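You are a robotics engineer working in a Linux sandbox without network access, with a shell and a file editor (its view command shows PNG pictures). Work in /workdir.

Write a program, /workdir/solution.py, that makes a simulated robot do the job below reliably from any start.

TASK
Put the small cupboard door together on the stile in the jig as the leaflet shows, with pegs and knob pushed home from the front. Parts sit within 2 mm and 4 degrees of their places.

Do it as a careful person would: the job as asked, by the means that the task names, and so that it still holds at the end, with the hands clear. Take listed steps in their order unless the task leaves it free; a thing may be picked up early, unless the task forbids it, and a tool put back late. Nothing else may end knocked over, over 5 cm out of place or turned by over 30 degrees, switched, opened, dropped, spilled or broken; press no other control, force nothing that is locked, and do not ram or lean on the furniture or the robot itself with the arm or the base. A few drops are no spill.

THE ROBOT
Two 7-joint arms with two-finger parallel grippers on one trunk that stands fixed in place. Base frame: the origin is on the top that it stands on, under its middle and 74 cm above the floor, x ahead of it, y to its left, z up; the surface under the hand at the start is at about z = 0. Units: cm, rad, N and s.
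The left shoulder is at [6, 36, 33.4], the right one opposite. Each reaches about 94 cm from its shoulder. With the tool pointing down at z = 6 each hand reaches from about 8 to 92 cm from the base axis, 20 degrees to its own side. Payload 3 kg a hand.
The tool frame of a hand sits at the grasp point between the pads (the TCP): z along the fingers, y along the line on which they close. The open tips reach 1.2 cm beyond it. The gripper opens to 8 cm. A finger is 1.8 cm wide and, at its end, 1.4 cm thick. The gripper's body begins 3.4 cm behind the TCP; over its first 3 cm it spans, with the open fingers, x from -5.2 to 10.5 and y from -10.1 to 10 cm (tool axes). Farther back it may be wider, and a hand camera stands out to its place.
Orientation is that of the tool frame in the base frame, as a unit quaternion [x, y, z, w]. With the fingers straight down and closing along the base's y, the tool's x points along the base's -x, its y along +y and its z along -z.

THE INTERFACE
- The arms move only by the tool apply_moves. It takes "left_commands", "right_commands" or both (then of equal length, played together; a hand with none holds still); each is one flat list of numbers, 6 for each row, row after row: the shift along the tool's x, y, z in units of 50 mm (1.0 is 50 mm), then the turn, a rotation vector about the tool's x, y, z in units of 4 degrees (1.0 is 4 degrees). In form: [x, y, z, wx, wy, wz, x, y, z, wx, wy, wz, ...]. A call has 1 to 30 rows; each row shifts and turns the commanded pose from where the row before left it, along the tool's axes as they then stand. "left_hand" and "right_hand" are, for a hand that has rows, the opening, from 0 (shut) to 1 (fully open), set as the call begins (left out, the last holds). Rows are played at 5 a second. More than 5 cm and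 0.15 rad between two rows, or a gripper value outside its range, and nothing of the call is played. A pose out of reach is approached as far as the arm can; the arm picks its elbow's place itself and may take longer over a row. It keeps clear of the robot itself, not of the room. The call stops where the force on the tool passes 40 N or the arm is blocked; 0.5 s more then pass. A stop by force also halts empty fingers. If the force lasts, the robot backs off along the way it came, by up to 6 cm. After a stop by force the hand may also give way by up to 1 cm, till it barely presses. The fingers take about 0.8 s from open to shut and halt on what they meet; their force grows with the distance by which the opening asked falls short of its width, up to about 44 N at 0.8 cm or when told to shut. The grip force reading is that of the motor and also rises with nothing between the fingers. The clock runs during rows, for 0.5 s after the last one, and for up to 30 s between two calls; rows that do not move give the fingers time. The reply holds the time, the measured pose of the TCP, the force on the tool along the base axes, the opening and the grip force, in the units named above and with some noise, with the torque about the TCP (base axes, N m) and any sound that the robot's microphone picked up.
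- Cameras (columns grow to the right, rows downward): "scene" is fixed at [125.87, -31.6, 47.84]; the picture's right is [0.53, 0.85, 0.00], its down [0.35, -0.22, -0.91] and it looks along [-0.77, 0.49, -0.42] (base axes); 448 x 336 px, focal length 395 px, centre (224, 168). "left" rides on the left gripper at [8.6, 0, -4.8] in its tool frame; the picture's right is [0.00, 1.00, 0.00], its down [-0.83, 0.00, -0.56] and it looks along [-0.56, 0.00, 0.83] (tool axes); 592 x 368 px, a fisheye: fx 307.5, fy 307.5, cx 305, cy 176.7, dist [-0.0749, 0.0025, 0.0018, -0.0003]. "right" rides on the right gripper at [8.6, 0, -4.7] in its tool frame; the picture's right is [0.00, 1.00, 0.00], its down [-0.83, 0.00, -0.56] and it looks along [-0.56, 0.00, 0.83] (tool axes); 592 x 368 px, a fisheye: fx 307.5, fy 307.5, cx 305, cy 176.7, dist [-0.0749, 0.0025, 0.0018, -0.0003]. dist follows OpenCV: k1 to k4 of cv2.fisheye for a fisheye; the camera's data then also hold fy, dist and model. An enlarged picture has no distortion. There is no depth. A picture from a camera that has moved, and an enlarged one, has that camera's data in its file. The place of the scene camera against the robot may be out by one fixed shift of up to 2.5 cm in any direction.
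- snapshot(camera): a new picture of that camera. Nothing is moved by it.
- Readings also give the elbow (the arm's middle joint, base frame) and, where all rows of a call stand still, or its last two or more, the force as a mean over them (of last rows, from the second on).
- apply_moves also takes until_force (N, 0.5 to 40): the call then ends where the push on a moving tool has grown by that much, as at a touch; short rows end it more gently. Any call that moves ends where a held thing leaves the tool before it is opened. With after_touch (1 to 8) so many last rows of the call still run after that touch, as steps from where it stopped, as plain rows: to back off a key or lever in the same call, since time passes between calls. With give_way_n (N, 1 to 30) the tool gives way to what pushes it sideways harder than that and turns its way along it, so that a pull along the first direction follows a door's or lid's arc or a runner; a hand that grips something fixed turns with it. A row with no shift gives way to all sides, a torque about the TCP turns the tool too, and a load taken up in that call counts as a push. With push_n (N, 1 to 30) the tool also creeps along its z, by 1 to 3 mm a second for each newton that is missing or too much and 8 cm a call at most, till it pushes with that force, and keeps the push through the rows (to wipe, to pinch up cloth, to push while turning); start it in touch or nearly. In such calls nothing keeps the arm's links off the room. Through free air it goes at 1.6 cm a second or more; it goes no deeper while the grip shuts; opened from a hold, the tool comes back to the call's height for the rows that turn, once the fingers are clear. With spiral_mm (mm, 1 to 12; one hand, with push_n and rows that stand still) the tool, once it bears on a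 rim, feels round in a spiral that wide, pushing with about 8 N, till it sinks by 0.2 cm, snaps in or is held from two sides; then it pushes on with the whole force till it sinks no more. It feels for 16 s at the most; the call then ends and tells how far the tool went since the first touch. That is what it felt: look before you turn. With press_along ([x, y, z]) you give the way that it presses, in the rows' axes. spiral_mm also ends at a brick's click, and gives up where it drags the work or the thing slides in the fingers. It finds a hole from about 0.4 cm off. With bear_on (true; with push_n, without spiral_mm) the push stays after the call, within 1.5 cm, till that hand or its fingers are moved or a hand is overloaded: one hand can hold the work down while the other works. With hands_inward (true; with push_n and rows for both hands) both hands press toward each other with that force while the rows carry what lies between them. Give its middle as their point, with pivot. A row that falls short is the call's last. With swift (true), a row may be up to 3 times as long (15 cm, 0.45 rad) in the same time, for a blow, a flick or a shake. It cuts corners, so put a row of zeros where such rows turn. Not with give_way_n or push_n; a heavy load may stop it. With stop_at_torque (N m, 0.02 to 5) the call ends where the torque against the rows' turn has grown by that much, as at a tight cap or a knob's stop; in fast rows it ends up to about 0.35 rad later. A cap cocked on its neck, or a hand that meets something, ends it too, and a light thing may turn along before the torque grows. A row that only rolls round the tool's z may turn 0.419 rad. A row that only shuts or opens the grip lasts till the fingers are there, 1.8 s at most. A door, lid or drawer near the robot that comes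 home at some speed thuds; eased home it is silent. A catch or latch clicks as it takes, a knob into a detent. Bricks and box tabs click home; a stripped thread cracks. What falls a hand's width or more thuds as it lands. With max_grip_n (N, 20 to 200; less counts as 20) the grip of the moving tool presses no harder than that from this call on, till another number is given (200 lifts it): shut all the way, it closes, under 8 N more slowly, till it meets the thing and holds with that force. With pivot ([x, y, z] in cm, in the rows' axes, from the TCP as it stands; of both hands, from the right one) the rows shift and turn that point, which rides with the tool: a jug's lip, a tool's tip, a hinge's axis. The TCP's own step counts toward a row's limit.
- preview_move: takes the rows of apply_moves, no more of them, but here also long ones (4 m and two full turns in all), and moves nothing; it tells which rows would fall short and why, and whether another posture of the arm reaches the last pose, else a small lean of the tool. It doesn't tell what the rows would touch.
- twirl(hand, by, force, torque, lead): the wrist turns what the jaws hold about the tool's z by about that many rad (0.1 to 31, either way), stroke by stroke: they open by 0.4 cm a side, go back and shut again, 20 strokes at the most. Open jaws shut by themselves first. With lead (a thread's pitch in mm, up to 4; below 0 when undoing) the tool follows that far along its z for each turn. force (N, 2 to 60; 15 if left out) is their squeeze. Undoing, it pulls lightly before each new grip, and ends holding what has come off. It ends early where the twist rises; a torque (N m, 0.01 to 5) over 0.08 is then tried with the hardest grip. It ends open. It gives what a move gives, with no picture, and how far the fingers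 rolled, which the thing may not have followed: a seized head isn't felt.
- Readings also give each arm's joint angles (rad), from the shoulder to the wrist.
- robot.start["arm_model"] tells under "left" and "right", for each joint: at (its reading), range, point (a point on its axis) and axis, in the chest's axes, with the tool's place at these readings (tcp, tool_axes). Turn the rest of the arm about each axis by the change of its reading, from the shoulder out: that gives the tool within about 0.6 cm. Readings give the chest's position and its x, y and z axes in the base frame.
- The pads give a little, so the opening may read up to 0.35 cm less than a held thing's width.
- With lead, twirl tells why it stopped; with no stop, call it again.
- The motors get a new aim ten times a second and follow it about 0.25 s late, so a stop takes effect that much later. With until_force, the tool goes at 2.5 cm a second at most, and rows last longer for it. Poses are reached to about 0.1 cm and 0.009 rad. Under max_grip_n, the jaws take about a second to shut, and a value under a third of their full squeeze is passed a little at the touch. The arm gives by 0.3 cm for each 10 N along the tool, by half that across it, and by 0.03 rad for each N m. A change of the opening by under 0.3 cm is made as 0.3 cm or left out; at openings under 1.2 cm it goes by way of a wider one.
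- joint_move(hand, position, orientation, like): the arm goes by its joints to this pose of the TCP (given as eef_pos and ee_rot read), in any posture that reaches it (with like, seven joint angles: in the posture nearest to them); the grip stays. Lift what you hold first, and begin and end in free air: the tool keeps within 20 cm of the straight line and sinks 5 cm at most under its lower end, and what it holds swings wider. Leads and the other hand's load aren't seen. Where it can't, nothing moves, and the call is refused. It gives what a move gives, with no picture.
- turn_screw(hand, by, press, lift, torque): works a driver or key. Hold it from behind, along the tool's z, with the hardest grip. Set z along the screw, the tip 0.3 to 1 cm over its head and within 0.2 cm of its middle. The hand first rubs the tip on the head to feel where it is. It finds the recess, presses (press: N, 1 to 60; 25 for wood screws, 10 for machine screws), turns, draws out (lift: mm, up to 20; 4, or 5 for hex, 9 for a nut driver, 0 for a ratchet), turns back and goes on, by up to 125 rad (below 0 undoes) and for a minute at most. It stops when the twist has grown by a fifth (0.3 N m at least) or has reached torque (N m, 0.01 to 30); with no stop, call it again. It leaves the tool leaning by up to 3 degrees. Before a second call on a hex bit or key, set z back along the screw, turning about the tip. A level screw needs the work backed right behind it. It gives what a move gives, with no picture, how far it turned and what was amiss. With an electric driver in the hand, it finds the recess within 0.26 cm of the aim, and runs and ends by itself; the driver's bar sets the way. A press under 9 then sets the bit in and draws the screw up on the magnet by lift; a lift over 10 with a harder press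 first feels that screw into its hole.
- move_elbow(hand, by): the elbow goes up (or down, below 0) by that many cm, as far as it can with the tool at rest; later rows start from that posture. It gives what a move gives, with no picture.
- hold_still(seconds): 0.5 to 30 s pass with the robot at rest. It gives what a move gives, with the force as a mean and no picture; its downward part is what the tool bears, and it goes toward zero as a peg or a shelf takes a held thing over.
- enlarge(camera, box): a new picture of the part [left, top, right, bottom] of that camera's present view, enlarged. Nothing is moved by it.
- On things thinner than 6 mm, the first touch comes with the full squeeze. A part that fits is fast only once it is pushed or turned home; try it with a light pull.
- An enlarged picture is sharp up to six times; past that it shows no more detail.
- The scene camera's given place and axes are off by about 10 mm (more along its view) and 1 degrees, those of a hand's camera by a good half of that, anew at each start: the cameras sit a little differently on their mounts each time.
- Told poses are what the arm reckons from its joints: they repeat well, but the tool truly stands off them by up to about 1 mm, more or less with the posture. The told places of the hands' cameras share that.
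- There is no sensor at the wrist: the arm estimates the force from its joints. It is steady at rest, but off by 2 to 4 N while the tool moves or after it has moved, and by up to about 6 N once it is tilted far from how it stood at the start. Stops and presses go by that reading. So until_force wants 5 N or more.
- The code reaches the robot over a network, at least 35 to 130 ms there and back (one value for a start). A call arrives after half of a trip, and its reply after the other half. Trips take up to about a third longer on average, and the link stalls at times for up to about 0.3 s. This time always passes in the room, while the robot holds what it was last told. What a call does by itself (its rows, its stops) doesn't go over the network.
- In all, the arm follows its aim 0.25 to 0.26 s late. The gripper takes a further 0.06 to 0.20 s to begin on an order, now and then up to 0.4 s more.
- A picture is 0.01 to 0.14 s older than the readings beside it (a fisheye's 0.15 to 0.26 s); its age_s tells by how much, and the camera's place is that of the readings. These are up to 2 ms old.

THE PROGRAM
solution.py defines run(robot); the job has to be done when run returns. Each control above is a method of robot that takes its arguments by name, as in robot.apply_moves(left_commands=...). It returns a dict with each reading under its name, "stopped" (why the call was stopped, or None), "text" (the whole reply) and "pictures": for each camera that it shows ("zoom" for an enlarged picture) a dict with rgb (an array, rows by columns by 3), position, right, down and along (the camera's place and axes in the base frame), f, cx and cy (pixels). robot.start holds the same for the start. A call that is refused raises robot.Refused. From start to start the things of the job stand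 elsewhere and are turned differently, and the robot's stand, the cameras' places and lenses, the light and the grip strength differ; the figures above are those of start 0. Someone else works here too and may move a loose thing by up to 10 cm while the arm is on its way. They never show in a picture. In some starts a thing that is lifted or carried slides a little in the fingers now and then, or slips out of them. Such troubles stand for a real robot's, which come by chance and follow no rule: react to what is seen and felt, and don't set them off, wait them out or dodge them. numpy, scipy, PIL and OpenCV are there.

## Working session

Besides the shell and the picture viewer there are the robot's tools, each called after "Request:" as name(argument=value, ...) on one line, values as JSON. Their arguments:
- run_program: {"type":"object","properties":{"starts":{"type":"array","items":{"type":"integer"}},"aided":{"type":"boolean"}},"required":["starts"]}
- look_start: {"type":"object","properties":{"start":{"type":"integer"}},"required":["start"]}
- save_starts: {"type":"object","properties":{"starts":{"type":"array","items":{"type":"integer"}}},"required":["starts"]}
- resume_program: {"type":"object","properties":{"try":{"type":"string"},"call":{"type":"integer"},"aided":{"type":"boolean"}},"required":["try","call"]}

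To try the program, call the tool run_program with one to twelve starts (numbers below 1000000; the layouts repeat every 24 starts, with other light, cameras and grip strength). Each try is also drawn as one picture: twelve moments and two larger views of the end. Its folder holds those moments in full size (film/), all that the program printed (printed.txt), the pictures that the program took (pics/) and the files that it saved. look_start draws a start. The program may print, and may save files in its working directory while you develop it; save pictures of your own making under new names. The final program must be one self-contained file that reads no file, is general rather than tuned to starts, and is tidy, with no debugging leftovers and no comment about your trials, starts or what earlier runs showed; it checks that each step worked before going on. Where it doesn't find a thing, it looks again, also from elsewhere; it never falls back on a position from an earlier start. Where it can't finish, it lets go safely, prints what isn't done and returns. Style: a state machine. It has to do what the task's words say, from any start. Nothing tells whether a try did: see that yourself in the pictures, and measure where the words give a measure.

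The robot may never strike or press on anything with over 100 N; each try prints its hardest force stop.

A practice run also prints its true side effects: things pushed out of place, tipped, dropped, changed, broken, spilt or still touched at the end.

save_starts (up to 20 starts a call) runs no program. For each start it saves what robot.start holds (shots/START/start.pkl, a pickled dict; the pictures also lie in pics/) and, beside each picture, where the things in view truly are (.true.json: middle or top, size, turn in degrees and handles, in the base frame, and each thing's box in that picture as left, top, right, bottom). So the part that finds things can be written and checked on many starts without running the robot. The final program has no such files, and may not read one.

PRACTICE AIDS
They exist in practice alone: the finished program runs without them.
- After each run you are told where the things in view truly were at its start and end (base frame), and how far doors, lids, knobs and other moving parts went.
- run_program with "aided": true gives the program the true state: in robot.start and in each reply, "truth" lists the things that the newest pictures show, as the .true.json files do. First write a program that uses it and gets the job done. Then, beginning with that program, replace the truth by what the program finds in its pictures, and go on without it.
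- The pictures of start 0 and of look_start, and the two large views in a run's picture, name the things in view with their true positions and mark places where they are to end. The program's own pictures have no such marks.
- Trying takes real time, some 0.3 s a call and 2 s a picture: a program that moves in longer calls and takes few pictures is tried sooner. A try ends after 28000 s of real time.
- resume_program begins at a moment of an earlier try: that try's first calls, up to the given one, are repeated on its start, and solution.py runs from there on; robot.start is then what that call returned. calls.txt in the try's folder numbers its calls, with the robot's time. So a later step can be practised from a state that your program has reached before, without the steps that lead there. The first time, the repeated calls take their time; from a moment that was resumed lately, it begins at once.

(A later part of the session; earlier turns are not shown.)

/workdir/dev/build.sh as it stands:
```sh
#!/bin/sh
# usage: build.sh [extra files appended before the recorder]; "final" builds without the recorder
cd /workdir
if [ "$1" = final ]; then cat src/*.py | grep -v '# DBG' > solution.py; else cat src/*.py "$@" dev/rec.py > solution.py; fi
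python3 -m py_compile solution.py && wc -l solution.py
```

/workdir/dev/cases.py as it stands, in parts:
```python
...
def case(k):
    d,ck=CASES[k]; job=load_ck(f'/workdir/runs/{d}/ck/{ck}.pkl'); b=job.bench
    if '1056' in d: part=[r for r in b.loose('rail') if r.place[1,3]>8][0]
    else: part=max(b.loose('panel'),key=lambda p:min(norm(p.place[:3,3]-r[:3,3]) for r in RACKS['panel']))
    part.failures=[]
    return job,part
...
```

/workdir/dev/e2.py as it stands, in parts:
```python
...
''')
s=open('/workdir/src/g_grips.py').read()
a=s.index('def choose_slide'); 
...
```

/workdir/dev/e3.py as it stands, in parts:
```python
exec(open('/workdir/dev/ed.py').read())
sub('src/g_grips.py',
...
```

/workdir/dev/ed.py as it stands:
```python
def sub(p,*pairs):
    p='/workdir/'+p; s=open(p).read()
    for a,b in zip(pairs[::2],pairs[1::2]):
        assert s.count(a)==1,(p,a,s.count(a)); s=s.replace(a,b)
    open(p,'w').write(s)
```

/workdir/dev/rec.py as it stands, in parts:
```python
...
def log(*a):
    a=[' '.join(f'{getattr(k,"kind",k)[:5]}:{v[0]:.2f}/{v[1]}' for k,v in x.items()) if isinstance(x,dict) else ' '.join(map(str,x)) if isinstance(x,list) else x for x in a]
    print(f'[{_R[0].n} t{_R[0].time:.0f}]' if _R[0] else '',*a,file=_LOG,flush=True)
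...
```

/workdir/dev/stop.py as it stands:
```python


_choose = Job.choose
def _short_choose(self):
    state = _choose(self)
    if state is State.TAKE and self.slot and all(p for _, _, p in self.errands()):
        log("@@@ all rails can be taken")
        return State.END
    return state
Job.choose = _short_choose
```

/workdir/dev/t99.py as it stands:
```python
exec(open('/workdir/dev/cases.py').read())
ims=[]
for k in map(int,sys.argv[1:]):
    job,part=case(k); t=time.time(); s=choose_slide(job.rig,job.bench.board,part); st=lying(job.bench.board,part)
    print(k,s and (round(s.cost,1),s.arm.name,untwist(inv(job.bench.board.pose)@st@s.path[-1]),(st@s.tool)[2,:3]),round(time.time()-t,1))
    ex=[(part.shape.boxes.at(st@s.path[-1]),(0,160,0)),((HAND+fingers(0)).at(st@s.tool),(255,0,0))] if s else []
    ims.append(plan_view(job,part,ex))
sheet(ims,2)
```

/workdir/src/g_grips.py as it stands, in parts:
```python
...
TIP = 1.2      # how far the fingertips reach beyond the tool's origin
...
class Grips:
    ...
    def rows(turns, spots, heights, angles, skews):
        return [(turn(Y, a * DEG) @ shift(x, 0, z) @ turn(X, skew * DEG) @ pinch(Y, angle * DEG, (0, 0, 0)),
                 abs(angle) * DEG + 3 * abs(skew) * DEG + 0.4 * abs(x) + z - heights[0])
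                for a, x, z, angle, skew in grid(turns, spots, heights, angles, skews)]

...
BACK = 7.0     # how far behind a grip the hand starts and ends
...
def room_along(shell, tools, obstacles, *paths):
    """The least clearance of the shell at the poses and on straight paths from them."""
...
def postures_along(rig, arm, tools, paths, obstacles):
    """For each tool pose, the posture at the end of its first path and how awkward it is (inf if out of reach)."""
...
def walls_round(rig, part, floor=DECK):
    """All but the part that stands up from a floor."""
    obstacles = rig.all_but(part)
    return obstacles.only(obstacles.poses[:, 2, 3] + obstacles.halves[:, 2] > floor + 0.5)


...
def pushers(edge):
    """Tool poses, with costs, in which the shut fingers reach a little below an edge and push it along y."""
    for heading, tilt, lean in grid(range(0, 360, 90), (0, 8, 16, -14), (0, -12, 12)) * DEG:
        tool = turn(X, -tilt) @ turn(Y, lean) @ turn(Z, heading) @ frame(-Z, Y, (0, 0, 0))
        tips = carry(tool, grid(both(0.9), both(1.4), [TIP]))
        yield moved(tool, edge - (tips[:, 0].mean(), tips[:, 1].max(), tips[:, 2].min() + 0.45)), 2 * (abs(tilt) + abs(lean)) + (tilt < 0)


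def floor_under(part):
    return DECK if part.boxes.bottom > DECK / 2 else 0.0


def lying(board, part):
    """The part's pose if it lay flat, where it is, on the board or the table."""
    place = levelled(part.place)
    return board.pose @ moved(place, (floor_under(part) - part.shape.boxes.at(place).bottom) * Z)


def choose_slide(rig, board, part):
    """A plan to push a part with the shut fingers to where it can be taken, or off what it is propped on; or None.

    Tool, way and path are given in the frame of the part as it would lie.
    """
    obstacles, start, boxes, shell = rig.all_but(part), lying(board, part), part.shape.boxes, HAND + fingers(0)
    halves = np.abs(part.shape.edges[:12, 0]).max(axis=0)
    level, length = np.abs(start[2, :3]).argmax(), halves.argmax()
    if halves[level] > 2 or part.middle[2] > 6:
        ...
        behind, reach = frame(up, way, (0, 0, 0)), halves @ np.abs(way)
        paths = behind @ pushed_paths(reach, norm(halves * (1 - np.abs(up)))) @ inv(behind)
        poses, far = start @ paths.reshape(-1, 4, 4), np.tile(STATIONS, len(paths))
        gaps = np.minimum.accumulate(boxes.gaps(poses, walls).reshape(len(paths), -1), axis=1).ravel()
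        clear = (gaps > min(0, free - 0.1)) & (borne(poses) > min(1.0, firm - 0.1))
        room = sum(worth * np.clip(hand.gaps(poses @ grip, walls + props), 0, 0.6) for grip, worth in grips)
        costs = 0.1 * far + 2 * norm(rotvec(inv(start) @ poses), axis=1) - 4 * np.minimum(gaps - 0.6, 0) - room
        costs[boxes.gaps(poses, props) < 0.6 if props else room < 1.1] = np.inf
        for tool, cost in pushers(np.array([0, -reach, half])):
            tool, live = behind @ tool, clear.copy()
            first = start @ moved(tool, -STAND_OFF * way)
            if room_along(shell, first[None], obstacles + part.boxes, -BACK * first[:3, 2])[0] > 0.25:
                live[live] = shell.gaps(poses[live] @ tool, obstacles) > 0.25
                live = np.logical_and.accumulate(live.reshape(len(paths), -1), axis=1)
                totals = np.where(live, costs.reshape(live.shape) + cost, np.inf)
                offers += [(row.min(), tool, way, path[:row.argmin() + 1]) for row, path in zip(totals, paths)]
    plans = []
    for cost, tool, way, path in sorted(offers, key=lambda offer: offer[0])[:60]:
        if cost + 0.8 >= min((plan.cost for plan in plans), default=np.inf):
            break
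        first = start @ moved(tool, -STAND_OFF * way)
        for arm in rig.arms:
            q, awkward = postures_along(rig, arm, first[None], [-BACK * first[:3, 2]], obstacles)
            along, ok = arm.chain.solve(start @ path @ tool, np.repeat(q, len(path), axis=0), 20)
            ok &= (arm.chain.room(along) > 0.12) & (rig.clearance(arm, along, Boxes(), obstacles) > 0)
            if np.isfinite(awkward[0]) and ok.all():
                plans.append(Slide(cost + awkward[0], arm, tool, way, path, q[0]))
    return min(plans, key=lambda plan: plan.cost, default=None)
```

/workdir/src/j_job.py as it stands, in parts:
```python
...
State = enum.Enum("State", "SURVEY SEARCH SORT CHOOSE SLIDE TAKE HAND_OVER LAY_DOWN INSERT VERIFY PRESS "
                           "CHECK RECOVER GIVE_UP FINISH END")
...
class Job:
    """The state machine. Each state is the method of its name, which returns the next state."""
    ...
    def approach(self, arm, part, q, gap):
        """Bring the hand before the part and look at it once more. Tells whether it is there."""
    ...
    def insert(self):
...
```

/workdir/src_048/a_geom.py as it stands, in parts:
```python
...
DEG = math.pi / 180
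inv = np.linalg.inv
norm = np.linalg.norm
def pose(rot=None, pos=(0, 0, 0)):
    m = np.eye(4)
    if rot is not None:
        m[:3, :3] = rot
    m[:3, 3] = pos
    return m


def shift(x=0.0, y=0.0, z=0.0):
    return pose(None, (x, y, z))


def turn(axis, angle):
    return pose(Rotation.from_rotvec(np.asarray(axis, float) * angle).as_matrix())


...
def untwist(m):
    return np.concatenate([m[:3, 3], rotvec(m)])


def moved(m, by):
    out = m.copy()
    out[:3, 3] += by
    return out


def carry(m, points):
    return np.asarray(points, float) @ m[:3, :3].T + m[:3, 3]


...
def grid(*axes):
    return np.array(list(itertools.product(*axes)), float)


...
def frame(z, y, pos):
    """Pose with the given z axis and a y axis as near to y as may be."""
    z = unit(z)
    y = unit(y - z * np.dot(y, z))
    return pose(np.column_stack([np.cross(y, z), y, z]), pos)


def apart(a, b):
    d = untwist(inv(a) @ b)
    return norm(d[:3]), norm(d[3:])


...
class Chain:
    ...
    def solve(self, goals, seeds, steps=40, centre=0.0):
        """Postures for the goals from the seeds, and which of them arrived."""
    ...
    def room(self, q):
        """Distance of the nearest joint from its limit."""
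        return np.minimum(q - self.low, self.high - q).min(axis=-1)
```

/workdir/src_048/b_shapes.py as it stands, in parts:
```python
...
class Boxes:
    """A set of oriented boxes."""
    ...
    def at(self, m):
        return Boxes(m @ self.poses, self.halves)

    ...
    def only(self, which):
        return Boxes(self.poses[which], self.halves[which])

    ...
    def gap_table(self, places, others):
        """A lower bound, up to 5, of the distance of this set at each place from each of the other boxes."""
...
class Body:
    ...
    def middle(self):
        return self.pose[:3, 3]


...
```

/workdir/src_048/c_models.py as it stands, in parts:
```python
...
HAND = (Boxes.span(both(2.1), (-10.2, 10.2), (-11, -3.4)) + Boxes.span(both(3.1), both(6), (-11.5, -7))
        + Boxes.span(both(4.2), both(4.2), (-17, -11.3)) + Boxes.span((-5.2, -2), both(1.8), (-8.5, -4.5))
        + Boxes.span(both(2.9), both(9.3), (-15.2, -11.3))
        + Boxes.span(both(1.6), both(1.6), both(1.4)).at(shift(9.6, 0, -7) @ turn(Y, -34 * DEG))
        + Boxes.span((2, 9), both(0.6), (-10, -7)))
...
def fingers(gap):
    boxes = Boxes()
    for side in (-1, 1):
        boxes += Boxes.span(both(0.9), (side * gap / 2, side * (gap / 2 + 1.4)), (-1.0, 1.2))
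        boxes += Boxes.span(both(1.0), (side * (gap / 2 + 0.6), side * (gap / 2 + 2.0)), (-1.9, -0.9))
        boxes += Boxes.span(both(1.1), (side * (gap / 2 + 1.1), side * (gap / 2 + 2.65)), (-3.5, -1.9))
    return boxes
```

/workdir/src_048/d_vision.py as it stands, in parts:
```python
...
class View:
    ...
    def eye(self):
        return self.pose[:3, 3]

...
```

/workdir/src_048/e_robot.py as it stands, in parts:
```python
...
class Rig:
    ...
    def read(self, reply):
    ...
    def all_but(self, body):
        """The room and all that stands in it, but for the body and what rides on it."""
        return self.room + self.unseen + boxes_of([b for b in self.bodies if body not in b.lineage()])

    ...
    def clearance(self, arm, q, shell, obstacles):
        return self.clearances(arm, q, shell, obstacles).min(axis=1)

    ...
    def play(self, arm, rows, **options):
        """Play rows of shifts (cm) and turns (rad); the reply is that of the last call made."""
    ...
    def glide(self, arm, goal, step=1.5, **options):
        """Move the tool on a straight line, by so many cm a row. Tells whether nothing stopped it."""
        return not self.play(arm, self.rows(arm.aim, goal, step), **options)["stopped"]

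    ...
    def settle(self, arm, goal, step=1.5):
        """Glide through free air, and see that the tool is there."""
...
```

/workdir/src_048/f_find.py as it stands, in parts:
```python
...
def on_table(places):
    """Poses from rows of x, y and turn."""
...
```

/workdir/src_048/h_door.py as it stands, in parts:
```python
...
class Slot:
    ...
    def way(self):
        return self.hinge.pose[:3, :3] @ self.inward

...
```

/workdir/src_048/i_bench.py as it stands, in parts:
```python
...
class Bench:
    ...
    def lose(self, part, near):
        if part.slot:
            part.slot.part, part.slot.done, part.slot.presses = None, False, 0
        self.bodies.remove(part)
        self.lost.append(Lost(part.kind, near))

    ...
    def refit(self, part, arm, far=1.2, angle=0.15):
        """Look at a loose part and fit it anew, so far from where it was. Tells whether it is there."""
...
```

```bash
cd /workdir; export OMP_NUM_THREADS=1; cat > dev/t96.py <<'E'
exec(open('/workdir/dev/cases.py').read())
src=open('/workdir/src/g_grips.py').read(); src=src[src.index('def choose_slide'):]
src=src.replace("        for tool, cost in pushers(","        print('\\nway',start[:3,:3]@way@board.pose[:3,:3],'free',round(free,2),'props',len(props),'clear',clear.sum(),'roomy',np.isfinite(costs).sum(),'both',(clear&np.isfinite(costs)).sum(),room[clear].max(initial=0))\n        for tool, cost in pushers(")
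src=src.replace("    plans = []\n","    print('\\n',len(offers),sum(np.isfinite(o[0]) for o in offers))\n    plans = []\n")
src=src.replace("                totals = np.where","                print(live.sum(),end=' ')\n                totals = np.where")
src=src.replace("            if np.isfinite(awkward[0]) and ok.all():","            print(arm.name,awkward,ok.mean().round(2),end='; ')\n            if np.isfinite(awkward[0]) and ok.all():")
exec(src)
for k in map(int,sys.argv[1:]):
    job,part=case(k); print('\n==== case',k,end=''); choose_slide(job.rig,job.bench.board,part)
E
python3 dev/t96.py 1 4 7 9 | cut -c1-400
```

```text
==== case 1
way [ 0.36   0.933 -0.   ] free 0.13 props 0 clear 20 roomy 113 both 0 0.5252322959700195

way [-0.36  -0.933  0.   ] free 0.13 props 0 clear 0 roomy 196 both 0 0.0
0 0 0 0 0 0 0 0 0 0 0 0 0 0 0 0 
way [-0.933  0.36  -0.   ] free 0.13 props 0 clear 26 roomy 384 both 4 2.825826381613669

way [ 0.933 -0.36   0.   ] free 0.13 props 0 clear 0 roomy 281 both 0 0.0
0 0 0 0 0 0 0 0 0 0 
 676 0

==== case 4
way [0.999 0.038 0.   ] free 1.85 props 0 clear 125 roomy 240 both 15 1.2

way [-0.999 -0.038 -0.   ] free 1.85 props 0 clear 215 roomy 57 both 0 0.2504450004734302
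0 0 26 0 45 23 146 71 150 124 139 104 130 123 31 145 23 
way [-0.038  0.999  0.   ] free 1.85 props 0 clear 26 roomy 356 both 0 0.0

way [ 0.038 -0.999 -0.   ] free 1.85 props 0 clear 26 roomy 141 both 0 0.0
6 14 0 0 0 26 26 26 26 26 26 26 6 14 0 0 0 0 
 910 0

==== case 7
way [ 0.144 -0.99  -0.   ] free 1.63 props 4 clear 113 roomy 474 both 15 2.4

way [-0.144  0.99   0.   ] free 1.63 props 4 clear 20 roomy 416 both 0 0.2610481174568734
20 14 6 20 20 20 20 20 20 20 14 6 20 20 20 20 20 20 
way [ 0.99   0.144 -0.   ] free 1.63 props 4 clear 78 roomy 434 both 0 1.252415707555711

way [-0.99  -0.144  0.   ] free 1.63 props 4 clear 509 roomy 67 both 5 3.6
0 0 
 520 0

==== case 9
way [ 0.964 -0.267  0.   ] free 0.82 props 0 clear 56 roomy 58 both 0 0.6109922079537636
29 48 56 37 
way [-0.964  0.267 -0.   ] free 0.82 props 0 clear 210 roomy 107 both 1 1.44

way [0.267 0.964 0.   ] free 0.82 props 0 clear 66 roomy 0 both 0 0.0

way [-0.267 -0.964 -0.   ] free 0.82 props 0 clear 0 roomy 196 both 0 0.0
0 0 0 0 0 0 0 0 0 0 0 
 390 0
```

```bash
cd /workdir; sed -n 60,351p src/e_robot.py; cat dev/rec.py
```

```text
    def __init__(self, robot):
        self.robot, self.rng = robot, np.random.default_rng(1)
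        start = robot.start
        chest = pose(np.array(start["chest axes"]).T, start["chest position"])
        self.arms = self.left, self.right = [Arm(n, start["arm_model"][n], chest) for n in ("left", "right")]
        self.scene_lens = Lens()
        self.cameras = start["pictures"]
        self.room = (Boxes.span((-40, 140), both(120), (-20, 0)) + Boxes.span((-20, 5.5), both(5), (0, 110))
                     + Boxes.span((-40, 6), both(26), (0, 15)) + self.left.column + self.right.column)
        self.bodies, self.unseen = [], Boxes()
        self.read(start)
        for arm in self.arms:
            arm.aim = arm.pose

    def other(self, arm):
        return self.right if arm is self.left else self.left

    def read(self, reply):
        for arm in self.arms:
            if arm.name + "_eef_pos" in reply:
                arm.pose = pose(Rotation.from_quat(reply[arm.name + "_ee_rot"]).as_matrix(),
                                reply[arm.name + "_eef_pos"])
                arm.q = np.array(reply[arm.name + "_joint angles"])
                arm.gap, arm.squeeze = reply[arm.name + "_finger_gap"], reply[arm.name + "_gripper_force"]
                arm.force = np.array(reply[arm.name + "_wrist_force"])  # DBG
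        return reply

    # -- clearance -----------------------------------------------------------
    def all_but(self, body):
        """The room and all that stands in it, but for the body and what rides on it."""
        return self.room + self.unseen + boxes_of([b for b in self.bodies if body not in b.lineage()])

    def obstacles(self, arm):
        return self.all_but(arm) + self.other(arm).boxes.grown(1.0)

    def shell(self, arm, gap=None):
        """The hand with what it holds, in the tool frame."""
        boxes = HAND + fingers(arm.gap if gap is None else gap)
        return boxes + arm.load.shape.boxes.at(arm.load.place) if arm.load else boxes

    def clearances(self, arm, q, shell, obstacles):
        """How far hand and links stay from each obstacle, and lastly from each other, in each posture.

        The links count as 1.5 cm thicker.
        """
        links = arm.chain.links(q)
        tools, balls = links[:, 6] @ arm.chain.tool, arm.balls(links)
        gaps = obstacles.distances(balls[:, 2:].reshape(-1, 3)).reshape(len(obstacles), len(links), -1)
        gaps = np.minimum((gaps - arm.ball_radii[2:]).min(axis=2).T - 1.5, shell.gap_table(tools, obstacles))
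        own = np.einsum("nba,nkb->nka", tools[:, :3, :3], balls[:, :11] - tools[:, None, :3, 3])
        own = (shell + HAND).distances(own.reshape(-1, 3)).min(axis=0).reshape(len(links), -1) - arm.ball_radii[:11]
        return np.column_stack([gaps, own.min(axis=1) - 0.5])

    def clearance(self, arm, q, shell, obstacles):
        return self.clearances(arm, q, shell, obstacles).min(axis=1)

    def postures(self, arm, goals, tries=8):
        """Postures for each goal, (goals, tries, 7), and how awkward each is (inf where it falls short)."""
        goals = np.reshape(goals, (-1, 4, 4))
        chain = arm.chain
        seeds = np.tile(chain.at, (len(goals), tries, 1))
        way = goals[:, :3, 3] - 15 * goals[:, :3, 2] - chain.points[0]
        seeds[..., 0] = chain.axes[0, 2] * np.arctan2(way[:, 1], way[:, 0])[:, None]
        seeds[..., 1:6] = 0.5, 0, 1.8, 0, 1.2
        seeds[..., 6] = np.resize([0.8, -2.4, -0.8], tries)
        seeds[:, 4:, :6] += self.rng.normal(size=seeds[:, 4:, :6].shape) * [0.3, 0.2, 0.4, 0.2, 1.0, 0.4]
        seeds[:, 3] = arm.q
        q, ok = chain.solve(np.repeat(goals, tries, axis=0), seeds, 36, 0.08)
        cost = (4 * np.maximum(0.45 - chain.room(q), 0) + 0.8 * np.abs(q[:, 2]) + 0.2 * np.abs(q[:, 4])
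                + 3 * np.maximum(0.85 - q[:, 3], 0) + 2 * np.maximum(0.35 - q[:, 5], 0))
        ok &= (chain.room(q) > 0.12) & (q[:, 3] > 0.6)
        return q.reshape(len(goals), tries, 7), np.where(ok, cost, np.inf).reshape(len(goals), tries)

    def reachable(self, arm, goals, shell, obstacles, margin, tries=8):
        """For each goal the best posture that is clear, and its awkwardness."""
        q, cost = self.postures(arm, goals, tries)
        ok = np.isfinite(cost)
        if ok.any():
            cost[ok] = np.where(self.clearance(arm, q[ok], shell, obstacles) > margin, cost[ok], np.inf)
        best = (cost + 0.1 * norm(q - arm.q, axis=2)).argmin(axis=1)
        rows = np.arange(len(q))
        return q[rows, best], cost[rows, best]

    # -- moves ---------------------------------------------------------------
    def leg_is_clear(self, arm, a, b, shell, obstacles, margins, most):
        """Tells whether a move is clear, be it straight in the joints or straight in space.

        The room that it needs grows from the margins at its ends up to the most.
        """
        share = np.linspace(0, 1, 4 + int(np.abs(b - a) @ [30, 30, 20, 20, 10, 10, 5]))
        q = a + share[:, None] * (b - a)
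        tools = arm.chain.forward(q)
        path = tools[:, :3, 3]
        way = unit(path[-1] - path[0])
        along = np.clip((path - path[0]) @ way, 0, norm(path[-1] - path[0]))
        if (norm(path - path[0] - along[:, None] * way, axis=1).max() > 17
                or path[:, 2].min() < min(path[0, 2], path[-1, 2]) - 4):
            return False
        away = norm(path - path[[0, -1], None], axis=2)[..., None]
        need = np.maximum(margins[:, None] + 0.1 * away, np.minimum(margins[:, None] + 0.4 * (away - 4), 0))
        need = np.minimum(need.min(axis=0), most)
        straight = tools[0] @ twist(np.outer(share, np.append(np.zeros(3), rotvec(inv(tools[0]) @ tools[-1]))))
        straight[:, :3, 3] = path[0] + np.outer(share, path[-1] - path[0])
        return all((self.clearances(arm, q[part], shell, obstacles) > need[part]).all()
                   and (shell.gap_table(straight[part], obstacles) > need[part, :-1]).all()
                   for part in (slice(2, None, 5), slice(None)))

    def route(self, arm, goal, barred):
        """Postures that lead to the goal posture in clear joint moves."""
        shell, obstacles = self.shell(arm), self.obstacles(arm)
        nodes = np.array([arm.q, goal])
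        for count, most in ((0, 2.9), (20, 2.9), (30, 2.0), (40, 1.5), (60, 1.0)):
            if count:
                ends = arm.chain.forward(nodes[:2])
                shares = np.concatenate([[0, 1, 0, 1, 0, 1, 0.5, 0.5], self.rng.uniform(0, 1, count)])
                seeds = arm.q + shares[:, None] * (goal - arm.q)
                aims = arm.chain.forward(seeds)
                aims[:, :3, 3] = ends[0, :3, 3] + shares[:, None] * (ends[1, :3, 3] - ends[0, :3, 3])
                aims[:2] = ends @ shift(z=-4 - 0.1 * count)
                aims[2:8, 2, 3] += 6, 6, 16, 16, 8, 20
                aims[8:, :3, 3] += self.rng.normal(size=(count, 3)) * [7, 7, 0]
                aims[8:, 2, 3] = self.rng.uniform(22, 48, count)
                extra = arm.chain.solve(aims, seeds, 12)[0]
                extra = extra[(self.clearance(arm, extra, shell, obstacles) > 1.5) & (arm.chain.room(extra) > 0.1)]
                nodes = np.vstack([nodes, extra])
            margins = self.clearances(arm, nodes, shell, obstacles) - 0.25
            margins = np.minimum(margins, np.clip(margins.min(axis=1, keepdims=True), 0.1, most / 2))
            costs = norm(nodes[:, None] - nodes[None], axis=2) + 1.0
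            for a, b in barred:
                costs[np.ix_(norm(nodes - a, axis=1) < 0.1, norm(nodes - b, axis=1) < 0.1)] = np.inf
            clear = set()
            for _ in range(20 + 8 * count):
                _, before = dijkstra(costs, indices=0, return_predecessors=True)
                if before[1] < 0:
                    break
                path = [1]
                while path[0]:
                    path.insert(0, before[path[0]])
                for a, b in zip(path, path[1:]):
                    if (a, b) not in clear and not self.leg_is_clear(arm, nodes[a], nodes[b], shell, obstacles,
                                                                     margins[[a, b]], most):
                        costs[a, b] = np.inf
                        break
                    clear.add((a, b))
                else:
                    return nodes[path[1:]]
        raise NoWay(f"no clear way for the {arm.name} arm")

    def travel(self, arm, goal):
        """Go through free air to the goal posture. A short leg that the joints refuse is felt along in a line."""
        barred = []
        for _ in range(10):
            for q in self.route(arm, goal, barred):
                aim = arm.chain.forward(q)[0]
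                try:
                    reply = self.read(self.robot.joint_move(
                        hand=arm.name, position=aim[:3, 3].tolist(), like=q.tolist(),
                        orientation=Rotation.from_matrix(aim[:3, :3]).as_quat().tolist()))
                except self.robot.Refused:
                    if np.dot(apart(arm.pose, aim), (1, 15)) > 18:
                        barred.append((arm.q, q))
                        break
                    reply = self.play(arm, self.rows(arm.aim, aim, 1.0), until_force=12)
                arm.aim = aim
                if reply["stopped"] or apart(arm.pose, aim)[0] > 1:
                    arm.aim = arm.pose
                    raise Knock(f"the {arm.name} arm was stopped on its way: {reply['stopped']}")
            else:
                self.read(self.robot.hold_still(seconds=0.7))
                return
        raise NoWay(f"the {arm.name} arm refuses every way")

    def go(self, arm, goal, margin=0.5):
        q, cost = self.reachable(arm, goal, self.shell(arm), self.obstacles(arm), margin, 24)
        if not np.isfinite(cost[0]):
            raise NoWay(f"out of the {arm.name} arm's reach")
        self.travel(arm, q[0])

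    def play(self, arm, rows, **options):
        """Play rows of shifts (cm) and turns (rad); the reply is that of the last call made."""
        rows = np.reshape(rows, (-1, 6))
        for some in np.split(rows, range(30, len(rows), 30)):
            options[arm.name + "_commands"] = (some / ([5.0] * 3 + [4 * DEG] * 3)).ravel().tolist()
            reply = self.read(self.robot.apply_moves(**options))
            start, arm.aim = arm.aim, functools.reduce(np.matmul, twist(some), arm.aim)
            if "row's line" in (reply["stopped"] or ""):
                way = arm.aim[:3, 3] - start[:3, 3]
                arm.aim = between(start, arm.aim, (arm.middle - start[:3, 3]) @ way / max(way @ way, 1e-6))
            elif reply["stopped"] or "push_n" in options:
                arm.aim = arm.pose
            log("aim?", arm.name, untwist(inv(arm.aim) @ arm.pose)) if apart(arm.aim, arm.pose)[0] > 0.15 and "until_force" not in options else None  # DBG
            if reply["stopped"]:
                break
        return reply

    @staticmethod
    def rows(start, goal, step):
        far, angle = apart(start, goal)
        count = max(1, math.ceil(far / step), math.ceil(angle / min(0.1, 0.08 * step)))
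        marks = [between(start, goal, k / count) for k in range(count + 1)]
        return [untwist(inv(a) @ b) for a, b in zip(marks, marks[1:])]

    def glide(self, arm, goal, step=1.5, **options):
        """Move the tool on a straight line, by so many cm a row. Tells whether nothing stopped it."""
        return not self.play(arm, self.rows(arm.aim, goal, step), **options)["stopped"]

    def wriggle(self, arm, way, far=0.0):
        """Circle by a millimetre round a way while going so far along it; this frees a pin that binds in its hole."""
        angles = np.arange(13 + 6 * math.ceil(abs(far))) * 60 * DEG
        steps = np.column_stack([0.1 * np.cos(angles), 0.1 * np.sin(angles), np.linspace(0, far, len(angles))])
        marks = [moved(arm.aim, frame(way, Z, (0, 0, 0))[:3, :3] @ step) for step in (0 * Z, *steps, far * Z)]
        self.play(arm, [untwist(inv(a) @ b) for a, b in zip(marks, marks[1:])])

    def settle(self, arm, goal, step=1.5):
        """Glide through free air, and see that the tool is there."""
        for _ in range(3):
            if not self.glide(arm, goal, step):
                raise Knock(f"the {arm.name} hand met something")
            far, angle = apart(arm.pose, goal)
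            if far < 0.14 and angle < 0.014:
                return
            arm.aim = arm.pose
        if far > 0.4 or angle > 0.04:
            raise Trouble(f"the {arm.name} hand falls short")

    def jaws(self, arm, gap):
        """Set the fingers' opening; a stop halts them, so they are told again."""
        for _ in range(3):
            if not self.play(arm, np.zeros((1, 6)), **{arm.name + "_hand": float(np.clip(gap / 8, 0, 1))})["stopped"]:
                return

    # -- pictures ------------------------------------------------------------
    def view_of(self, picture, arm):
        own = Boxes() if arm is None else (HAND.only([0]) + fingers(arm.gap)).at(arm.pose)
        others = boxes_of([a for a in self.arms if a is not arm])
        return View(picture, arm.lens if arm else self.scene_lens, own.grown(0.12) + others, self.arms)

    def picture(self, arm, points):
        """An enlarged picture of the points by the arm's camera, or by the scene camera for None."""
        name = arm.name if arm else "scene"
        data = self.cameras[name]
        camera = arm.pose @ CAMERA_MOUNT @ arm.lens.fix if arm else View(data, self.scene_lens).pose
        p = carry(inv(camera), points)
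        corners = np.clip(p[:, :2] / np.maximum(p[:, 2:], 0.5), -0.95, 0.95)
        corners = grid(*np.transpose([corners.min(axis=0), corners.max(axis=0)]))
        if arm:
            angle = np.arctan(norm(corners, axis=1))[:, None]
            corners = unit(corners) * angle * (1 + data["dist"][0] * angle ** 2)
        size = np.array(data["rgb"].shape[1::-1])
        pixels = corners * data["f"] + [data["cx"], data["cy"]]
        low, high = np.clip(pixels.min(axis=0), 0, size), np.clip(pixels.max(axis=0), 0, size)
        half = np.clip((high - low) / 2, size / 12, 190)
        middle = np.clip((low + high) / 2, np.minimum(half, size / 2), np.maximum(size - half, size / 2))
        box = np.concatenate([np.maximum(middle - half, 0), np.minimum(middle + half, size)])
        return self.view_of(self.robot.enlarge(camera=name, box=box.round().astype(int).tolist())["pictures"]["zoom"], arm)

    def viewpoint(self, arm, target, eyes, penalties=None, unlike=()):
        """A clear posture from which the arm's camera, at one of the eyes, looks at the target.

        Cameras that are turned as in the views named by unlike count as worse.
        """
        goals, costs = [], []
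        for k, eye in enumerate(eyes):
            aim = frame(target - eye, np.cross(target - eye, [0.6, 0.8, 0.01]), eye)
            for roll in np.arange(10) * math.pi / 5:
                camera = aim @ turn(Z, roll) @ turn(X, -0.08)
                goals.append(camera @ inv(CAMERA_MOUNT))
                costs.append((0 if penalties is None else penalties[k])
                             + sum(max(0, camera[:3, 1] @ v.told[:3, 1]) ** 2 for v in unlike))
        goals, costs = np.array(goals), np.array(costs, float)
        shell, obstacles = self.shell(arm), self.obstacles(arm)
        keep = (goals[:, 2, 2] < 0.2) & (shell.gaps(goals, obstacles) > 2)
        if not keep.any():
            return None, np.inf
        q, cost = self.reachable(arm, goals[keep], shell, obstacles, 1.5, 5)
        cost += costs[keep] + 0.3 * norm(q - arm.q, axis=1)
        return q[cost.argmin()], cost.min()

    def park(self, arm, wide=False):
        """Draw the arm back, high on its own side; if wide, well out to that side."""
        shoulder = arm.chain.points[0]
        goals = [frame(-Z, Y, shoulder * [1, out, 0] + [ahead, 0, 46]) for ahead, out in ((33, 1.35), (20, 1.85))[wide:]]
        if all(apart(arm.pose, goal)[0] > 3 for goal in goals):
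            self.go(arm, goals[0])

    def bring(self, arm, q):
        """Get the other arm out of the way, and go to the posture."""
        other = self.other(arm)
        across = arm.balls(arm.chain.links(q))[0, :, 1] * np.sign(other.chain.points[0, 1])
        self.park(other, wide=bool(across.max() > 22))
        self.travel(arm, q)


import pickle, time as _time, os
np.set_printoptions(precision=3, suppress=True, linewidth=200)
_R=[None]; _LOG=open('log.txt','w'); _K=[0]
def log(*a):
    a=[' '.join(f'{getattr(k,"kind",k)[:5]}:{v[0]:.2f}/{v[1]}' for k,v in x.items()) if isinstance(x,dict) else ' '.join(map(str,x)) if isinstance(x,list) else x for x in a]
    print(f'[{_R[0].n} t{_R[0].time:.0f}]' if _R[0] else '',*a,file=_LOG,flush=True)
def _draw(v,bodies):
    im=v.rgb[...,::-1].copy(); scr=boxes_of(bodies)
    for k,b in enumerate(bodies):
        pts,n=v.outline(b,scr,500)
        if len(pts):
            for p in v.project(carry(b.pose,pts))[0]: im[int(p[1]+.5),int(p[0]+.5)]=[(0,255,0),(0,0,255),(255,0,255),(0,255,255)][k%4]
    return im
def keep(views,bodies,tag):
    os.makedirs('k',exist_ok=True); _K[0]+=1; n=_R[0].n if _R[0] else _K[0]
    ims=[_draw(v,bodies) for v in views]; h=max(i.shape[0] for i in ims)
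    cv2.imwrite(f'k/{n:04d}_{tag}.jpg',np.hstack([np.pad(i,((0,h-i.shape[0]),(0,0),(0,0))) for i in ims]),[1,92])
    pickle.dump(([(v.rgb,v.pose,v.f,v.centre) for v in views],[(b.kind,b.pose) for b in bodies]),open(f'k/{n:04d}_{tag}.pkl','wb'))
def _pack(r):
    r=dict(r); r['pictures']={c:{**p,'rgb':cv2.imencode('.png',p['rgb'])[1].tobytes()} for c,p in r.get('pictures',{}).items()}
    return r
class Rec:
    def __init__(s,robot):
        s.r=robot; s.start=robot.start; s.Refused=robot.Refused; s.f=open('rec.pkl','wb'); pickle.dump(('start',{},_pack(robot.start)),s.f); s.n=0; s.truth=robot.start.get('truth'); s.time=0; _R[0]=s
    def __getattr__(s,name):
        def call(**kw):
            s.n+=1
            try: r=getattr(s.r,name)(**kw)
            except s.Refused as e:
                log('   [refused]',name,e); pickle.dump((name,kw,str(e)),s.f); s.f.flush(); raise
            pickle.dump((name,kw,_pack(r)),s.f); s.f.flush()
            s.time=r.get('time',s.time)
            if r.get('truth'): s.truth=r['truth']
            if r['stopped'] and 'as was asked' not in r['stopped']: log(f'   [{name} stopped]',r['stopped'][:85])
            if 'heard:' in r.get('text',''): log('   [sound]',r['text'].split('heard:')[1].split('\n')[0])
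            return r
        return call
def _named():
    G=globals(); N={k:v for k,v in G.items() if not k.startswith('_') and isinstance(v,(type,list,Shape))}
    for k,(sh,g) in Part.KINDS.items(): N['grips '+k]=g
    return N
def checkpoint(job):
    ids={id(v):k for k,v in _named().items()}; ids[id(job.rig.robot)]='robot'; ids[id(job.bench.views)]='views'
    class P(pickle.Pickler):
        def persistent_id(s,o): return ids.get(id(o))
    os.makedirs('ck',exist_ok=True); P(open(f'ck/{_R[0].n:04d}.pkl','wb')).dump((_R[0].n,job))
def restored(robot,path='/workdir/dev/resume.pkl'):
    N={**_named(),'robot':robot,'views':[]}
    class U(pickle.Unpickler):
        def persistent_load(s,k): return N[k]
    n,job=U(open(path,'rb')).load()
    if _R[0]: _R[0].n=n
    job.rig.read(robot.start); return job
_run=run
def run(robot):
    t=_time.time()
    try: _run(Rec(robot))
    except Trouble as e: log('TROUBLE',e); print('TROUBLE',e)
    finally: print('real',round(_time.time()-t),'cpu',round(_time.process_time()))
```

```bash
cd /workdir; export OMP_NUM_THREADS=1; grep -n "def on_table" -A6 src/*.py; cat > dev/drag.py <<'E'


from scipy.sparse import csr_matrix
Drag = collections.namedtuple("Drag", "cost arm tool path q")
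MOVES = np.arange(-18, 19) * 1.25, np.arange(-12, 13) * 1.25, np.arange(-8, 9) * 12 * DEG
SPREAD = 2.0


def cheapest_ways(tolls):
    """The cost of getting from the middle cell of MOVES to each other one, and the cell before it."""
    cells = np.arange(len(tolls)).reshape([len(axis) for axis in MOVES])
    a, b = np.hstack([[np.delete(cells, end, axis).ravel() for end in (0, -1)] for axis in range(3)])
    steps = csr_matrix((tolls[a] + tolls[b], (a, b)), (len(tolls),) * 2)
    return dijkstra(steps, directed=False, indices=len(tolls) // 2, return_predecessors=True)


def choose_drag(rig, board, part):
    obstacles, start, boxes, shell = rig.all_but(part), lying(board, part), part.shape.boxes, HAND + fingers(SPREAD)
    halves = np.abs(part.shape.edges[:12, 0]).max(axis=0)
    level = np.abs(start[2, :3]).argmax()
    if halves[level] > 2 or part.middle[2] > 6:
        return None
    up, lengthwise = np.sign(start[2, level]) * np.eye(3)[level], np.eye(3)[halves.argmax()]
    across, top = np.cross(up, lengthwise), start[2, 3] - boxes.at(start).bottom
    walls = walls_round(rig, part, floor_under(part))
    propping = (boxes.gap_table(start[None], walls)[0] < 0) & (part.middle[2] - start[2, 3] > 0.4)
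    props, walls = walls.only(propping), walls.only(~propping)
    centre = pose(board.pose[:3, :3], start[:3, 3])
    poses = centre @ on_table(grid(*MOVES)) @ inv(centre) @ start
    gaps, here = boxes.gaps(poses, walls), len(poses) // 2
    spots = carry(inv(board.pose), [(poses @ shift(*s * lengthwise))[:, :3, 3] for s in (-2.5, 2.5)])
    borne = np.minimum(([35, 17] if floor_under(part) else [50, 34]) - np.abs(spots[..., :2]), 1.5).min(axis=(0, 2))
    tolls = 0.05 + 0.3 * np.maximum(0.6 - gaps, 0) + 0.5 * (boxes.gaps(poses, props) < 0)
    tolls[(gaps < min(0, gaps[here] - 0.1)) | (borne < min(1.0, borne[here] - 0.1))] = np.inf
    efforts = cheapest_ways(tolls)[0]
    near = np.argsort(efforts)[:min(1500, np.isfinite(efforts).sum())]
    hand, room = HAND + fingers(2 * halves @ np.abs(across) + 2.2), np.zeros(len(poses))
    for roll, side, spot in grid((0, -0.2, 0.2) if part.kind == "rail" else [0], (-1, 1), (-0.5, 0, 0.5)):
        grip = turn(lengthwise, roll) @ frame(-up, side * across, (1.45 + 5 * abs(roll) - top) * up + spot * halves * lengthwise)
        room[near] += (0.4 if roll else 1) * np.clip(hand.gaps(poses[near] @ grip, walls + props), 0, 0.6)
    goals = (boxes.gaps(poses, props) > 0.6 if props else room > 1.1) & (efforts > 0)
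    offers = []
    headings = range(0, 360, 30) if part.kind == "panel" else (0, 25, 155, 180, 205, 335)
    for heading, tilt in grid(headings, (0, -20, 20)) * DEG:
        tool = (shift(*top * up) @ turn(up, heading) @ frame(-up, lengthwise, (0, 0, 0))
                @ shift(z=-0.9 * abs(math.sin(tilt))) @ turn(Y, tilt) @ shift(z=-TIP))
        first = part.pose @ tool
        if room_along(shell, first[None], obstacles, -BACK * first[:3, 2])[0] > 0.3:
            blocked = np.full(len(poses), np.inf)
            blocked[near] = np.where(shell.gaps(poses[near] @ tool, obstacles) > 0.3, 0, np.inf)
            efforts, before = cheapest_ways(tolls + blocked)
            costs = np.where(goals, efforts - room + abs(tilt), np.inf)
            path = [costs.argmin()]
            while before[path[0]] >= 0:
                path.insert(0, before[path[0]])
            offers.append((costs.min(), tool, inv(start) @ poses[path]))
    plans = []
    for cost, tool, path in sorted(offers, key=lambda offer: offer[0]):
        if cost + 0.8 >= min((plan.cost for plan in plans), default=np.inf):
            break
        first = part.pose @ tool
        for arm in rig.arms:
            q, awkward = postures_along(rig, arm, first[None], [-BACK * first[:3, 2]], obstacles)
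            along, ok = arm.chain.solve(start @ path @ tool, np.repeat(q, len(path), axis=0), 20)
            ok &= (arm.chain.room(along) > 0.12) & (rig.clearance(arm, along, Boxes(), obstacles) > 0)
            if np.isfinite(awkward[0]) and ok.all():
                plans.append(Drag(cost + awkward[0], arm, tool, path, q[0]))
    return min(plans, key=lambda plan: plan.cost, default=None)


def slide(self):
    rig, part, plan, arm = self.rig, self.part, self.plan, self.plan.arm
    log("=====", "drag", arm.name, untwist(part.place), untwist(part.place @ plan.path[-1]), (part.pose @ plan.tool)[2, :3], len(plan.path))  # DBG
    if not self.approach(arm, part, plan.q, SPREAD):
        return State.CHOOSE
    start, touch = lying(self.bench.board, part), part.pose @ plan.tool
    rig.settle(arm, touch @ shift(z=-1.2))
    rig.glide(arm, moved(touch, -0.6 * Z), 0.3, until_force=5)
    log("touch", (arm.middle - touch[:3, 3]), arm.force)
    marks = start @ plan.path @ inv(start) @ arm.aim
    rig.play(arm, np.vstack([np.zeros((2, 6))] + [rig.rows(a, b, 0.65) for a, b in zip(marks, marks[1:])]),
             push_n=8, press_along=(-arm.pose[2, :3]).tolist())
    log("dragged", arm.force, untwist(inv(marks[-1]) @ arm.pose))  # DBG
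    part.pose, part.failures = start @ plan.path[-1], []
    rig.glide(arm, moved(arm.aim, 0.8 * Z), 0.6)
    rig.glide(arm, arm.aim @ shift(z=-BACK))
    wanted = part.place
    if not self.bench.refit(part, arm, 3.0, 0.5):
        self.bench.lose(part, part.middle)
    log("result", untwist(inv(wanted) @ part.place))
    return State.CHOOSE


Job.slide, choose_slide = slide, choose_drag
E
sed -i 's/^ims=\[\]/exec(open("\/workdir\/dev\/drag.py").read()); ims=[]/' dev/t99.py; python3 dev/t99.py 1 4 6 7 8 9
```

```text
src/f_find.py:6:def on_table(places):
src/f_find.py-7-    """Poses from rows of x, y and turn."""
src/f_find.py-8-    places = np.atleast_2d(places)
src/f_find.py-9-    m = np.tile(np.eye(4), (len(places), 1, 1))
src/f_find.py-10-    m[:, 0, 0] = m[:, 1, 1] = np.cos(places[:, 2])
src/f_find.py-11-    m[:, 1, 0], m[:, 0, 1] = np.sin(places[:, 2]), -np.sin(places[:, 2])
src/f_find.py-12-    m[:, :2, 3] = places[:, :2]
1 (np.float64(-1.2), 'right', array([14.231, 13.426,  2.05 ,  0.272, -2.083, -2.083]), array([-0.001,  0.   , -1.   ])) 1.2
4 (np.float64(-1.3), 'right', array([12.02 , 13.902,  2.05 ,  0.817,  1.681,  1.681]), array([-0.001,  0.   , -1.   ])) 1.2
6 (np.float64(5.1), 'left', array([16.936, -2.569,  2.05 ,  1.326,  1.006,  1.006]), array([ 0.003,  0.002, -1.   ])) 3.5
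7 None 2.9
8 None 2.9
9 (np.float64(-3.5), 'right', array([-16.625,  -1.699,   2.4  ,   0.177,   2.135,   2.135]), array([ 0.001,  0.004, -1.   ])) 7.7
```

```bash
cd /workdir; export OMP_NUM_THREADS=1; python3 - <<'E'
exec(open('dev/ed.py').read())
sub('dev/drag.py',
"""        first = part.pose @ tool
        if room_along""","""        first = hovering @ tool
        if room_along""",
"""        first = part.pose @ tool
        for arm""","""        first = hovering @ tool
        for arm""",
"    offers = []\n","    offers, hovering = [], pose(start[:3, :3], part.middle)\n",
"""    start, touch = lying(self.bench.board, part), part.pose @ plan.tool
    rig.settle(arm, touch @ shift(z=-1.2))
""","""    start = lying(self.bench.board, part)
    touch = pose(start[:3, :3], part.middle) @ plan.tool
    rig.settle(arm, moved(touch, (1.2 + 3 * apart(start, part.pose)[1]) * Z))
""")
open('dev/stop.py','w').write('''

_drive=Job.drive_home
def drive_home(self,arm,left):
    r=_drive(self,arm,left)
    return State.END if self.part.moves or not self.slot.plan.hold.sure or self.part.kind=="panel" else r
Job.drive_home=drive_home
''')
E
python3 dev/t99.py 6 7 8; dev/build.sh dev/drag.py dev/stop.py; cp runs/048_start1056/ck/0079.pkl dev/resume.pkl
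```

```text
6 (np.float64(4.6), 'right', array([15.686, -3.819,  2.05 ,  0.385,  2.015,  2.015]), array([ 0.339, -0.002, -0.941])) 5.5
7 None 5.9
8 None 8.0
3071 solution.py
```

Request:
resume_program(try="048_start1056", call=79, aided=true)

```text
start 1056: the program ran to its end; ended at 533 s after 203 calls; force stops 2, the hardest at 40 N; side effects: none; picture: runs/049_start1056/film.png
truly, at the start (base frame, cm): knob stile middle [58.3, 11.7, 3.0], turned 135.0 degrees; end rail middle [83.5, -5.2, 2.4], turned -178.0 degrees; middle rail middle [78.7, -0.8, 8.3], turned -57.0 degrees; end rail middle [49.4, -10.2, 2.4], turned -151.0 degrees; cherry door panel middle [30.1, 18.7, 6.5], turned 135.0 degrees; cherry door panel middle [24.8, 13.4, 6.5], turned 135.0 degrees; walnut peg middle [45.4, 24.8, 3.2], turned 135.0 degrees; walnut peg middle [42.2, 28.0, 3.2], turned 135.0 degrees; walnut peg middle [39.0, 31.2, 3.2], turned 135.0 degrees; walnut peg middle [35.8, 34.4, 3.2], turned 135.0 degrees; walnut door knob middle [36.2, 24.9, 3.2], turned 135.0 degrees; hinge stile middle [47.0, 0.3, 6.0], turned 135.0 degrees; door board middle [50.6, 3.9, 3.6], turned 135.0 degrees
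truly, at the end (base frame, cm): knob stile middle [58.3, 11.7, 3.0], turned 135.0 degrees; end rail middle [82.2, -10.9, 2.4], turned 150.0 degrees; middle rail middle [47.1, 0.3, 12.1], turned -45.0 degrees; end rail middle [40.0, 7.4, 12.1], turned -45.0 degrees; cherry door panel middle [30.1, 18.7, 6.5], turned 135.0 degrees; cherry door panel middle [24.8, 13.4, 6.5], turned 135.0 degrees; walnut peg middle [45.3, 24.9, 3.2], turned 136.0 degrees; walnut peg middle [42.2, 28.1, 3.2], turned 136.0 degrees; walnut peg middle [39.0, 31.2, 3.2], turned 136.0 degrees; walnut peg middle [35.8, 34.4, 3.2], turned 136.0 degrees; walnut door knob middle [36.2, 24.9, 3.2], turned 135.0 degrees; hinge stile middle [47.1, 0.3, 6.0], turned 135.0 degrees; door board middle [50.6, 3.9, 3.6], turned 135.0 degrees; cupboard door leaflet middle [27.8, -17.7, 13.3], turned 127.0 degrees
real 466 cpu 105
```

```bash
cd /workdir; grep -v 'seek\|find\|align\|track' runs/049_start1056/log.txt | cut -c1-210 | head -70
```

```text
[80 t0] --- SLIDE
[80 t0] ===== drag right [-9.125 10.801  2.442  1.324  1.008  1.006] [-16.625  -1.699   2.464   0.177   2.137   2.133] [-0.002  0.    -1.   ] 27
[88 t188] touch [ 0.026 -0.035  0.022] [ 0.2 -0.4  0.9]
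[89 t192]    [apply_moves stopped] stopped in row 17 (right hand): the force on the tool passed its limit at 40 N (the r
[89 t192] dragged [-0.7 -0.6  0.2] [-3.279 13.111  0.003 -0.    -0.002  1.254]
[93 t194] result [ 0.  0. -0.  0. -0.  0.]
[94 t194] --- SEARCH
[120 t242] found rail [-11.168  10.71    2.44    1.27    1.109   1.118]
[121 t242] --- SORT
[124 t251] groove -1 0.02 0.68 9
[127 t257] groove 1 0.43 0.54 20
[127 t257] lead 2.0
[128 t257] --- SLIDE
[128 t257] ===== drag right [-11.167  10.654   2.384   1.263   1.119   1.104] [-16.167  -4.345   2.545   0.032   2.22    2.199] [-0.01  -0.002 -1.   ] 27
[135 t281] touch [0.064 0.04  0.02 ] [-0.7 -1.3  1.3]
[137 t293]    [apply_moves stopped] stopped in row 25 (right hand): the force on the tool passed its limit at 40 N (the r
[137 t293] dragged [ 0.  -1.3  1.1] [ 0.817 13.723  0.009  0.    -0.004 -0.   ]
[141 t296] result [ 0.  0.  0. -0. -0. -0.]
[142 t296] --- SEARCH
[168 t342] found rail [-15.707  10.074   2.456   1.049   1.431   1.444]
[169 t342] --- SORT
[172 t351] groove -1 0.02 0.91 8
[178 t361] groove 1 0.33 0.55 20
[178 t361] lead 2.0
[179 t361] ===== lay rail right 1.1 True x [0.866 0.5   0.   ] z [ 0.  0. -1.] at [-18.291  -5.9     3.1  ]
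[187 t383] shut 3.14 3.2 [ 0.2 -1.1  0.1] 38.8
[188 t386] --- LAY_DOWN
[193 t390] measure rail 0.83 door 0.99 hand [ 0.011  0.045 -0.013  0.001 -0.    -0.01 ] 0
[200 t397] ===== middle rail right 1.1 True x [-0.     0.966 -0.259] z [ 0.001 -0.259 -0.966] at [-0.029  4.996 15.932]
[208 t417] shut 3.17 3.2 [ 1.1 -1.  -0.6] 39.1
[214 t430] helper [  4.97  -18.7     4.137]
[217 t430] measure rail 0.94 door 0.97 hand [ 0.013  0.001 -0.086  0.004  0.002 -0.004] 0
[221 t433] measure rail 0.92 door 0.96 hand [ 0.053  0.009 -0.102  0.003 -0.001 -0.003] 3
[223 t438] pushed 10 left 0.018 [0.275 1.408 8.301] [ 0.019 -0.05  -0.   ]
[226 t438] measure rail 0.9 door 0.95 hand [ 0.063  0.025 -0.035  0.002 -0.005 -0.008] 0
[226 t438] entered 0.04 0.13 0.008
[236 t452] out middle rail -0.044 0.89 0.81 0.69 0.65 0.63 0.56 0.52 0.47
[237 t452] ===== end rail left 3.8 True x [-0.001  0.     1.   ] z [-0.  1. -0.] at [ 9.974  4.298 12.141]
[246 t474] shut 3.14 3.2 [-1.3  0.4  0.3] 39.0
[247 t476]    [apply_moves stopped] stopped in row 6 (left hand): the held thing left the tool; the commanded pose is now
[247 t476] !!! trouble in TAKE the rail did not come up
[247 t476] --- RECOVER
[251 t482] ===== end rail left 3.8 True x [-0.001  0.     1.   ] z [-0.  1. -0.] at [ 9.974  4.298 12.141]
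[259 t501] shut 3.14 3.2 [-0.7 -0.5  0.2] 38.8
[268 t519] helper [ 4.751 17.687  7.424]
[271 t519] measure rail 0.91 door 0.92 hand [-0.043  0.03   0.205  0.001 -0.003  0.001] 0
[275 t522] measure rail 0.83 door 0.93 hand [-0.076  0.048  0.23   0.005 -0.004  0.002] 3
[277 t528] pushed 10 left -0.001 [ 0.052  0.226 -4.6  ] [ 0.028 -0.049 -0.   ]
[280 t528] measure rail 0.85 door 0.94 hand [-0.05   0.004  0.192 -0.     0.001  0.001] 0
[280 t528] entered 0.0 0.06 0.011
```

```bash
cd /workdir; export OMP_NUM_THREADS=1; cat > dev/exp.py <<'E'


def slide(self):
    rig, part, plan, arm = self.rig, self.part, self.plan, self.plan.arm
    B = self.bench.board.pose
    def truth(tag):
        r = rig.robot.snapshot(camera="scene"); r2 = rig.robot.snapshot(camera=arm.name)
        T = [t for t in (r.get("truth") or []) + (r2.get("truth") or []) if part.kind in t["name"]]
        t = min(T, key=lambda t: norm(np.array(t["centre"]) - arm.middle))
        log(tag, "part", carry(inv(B), t["centre"]), t.get("turn_deg", t.get("turn")), "tool", untwist(inv(first) @ arm.pose), "F", arm.force @ B[:3, :3], {k: v for k, v in t.items() if "turn" in k or "yaw" in k})
    self.approach(arm, part, plan.q, SPREAD)
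    start = lying(self.bench.board, part)
    touch = first = pose(start[:3, :3], part.middle) @ plan.tool
    log(np.array([untwist(inv(B) @ start @ m)[:2] for m in plan.path]).round(1).tolist())
    rig.settle(arm, moved(touch, 1.2 * Z))
    rig.glide(arm, moved(touch, -0.6 * Z), 0.3, until_force=5)
    truth("touch")
    for push, d, a in ((8, -1.5, 0), (8, -1.5, 0), (8, 3, 0), (8, 0, 0.2), (8, 0, -0.2), (15, -3, 0), (15, 3, 0), (4, -3, 0), (4, 3, 0)):
        goal = moved(arm.aim, d * B[:3, 0]) @ turn(Z, a)
        r = rig.play(arm, np.vstack([np.zeros((3, 6))] + rig.rows(arm.aim, goal, 0.5)), push_n=push, press_along=(-arm.pose[2, :3]).tolist())
        truth(f"{push} {d} {a}")
    log(r["text"][:600])
    return State.END


Job.slide = slide
E
dev/build.sh dev/drag.py dev/exp.py
```

```text
3090 solution.py
```

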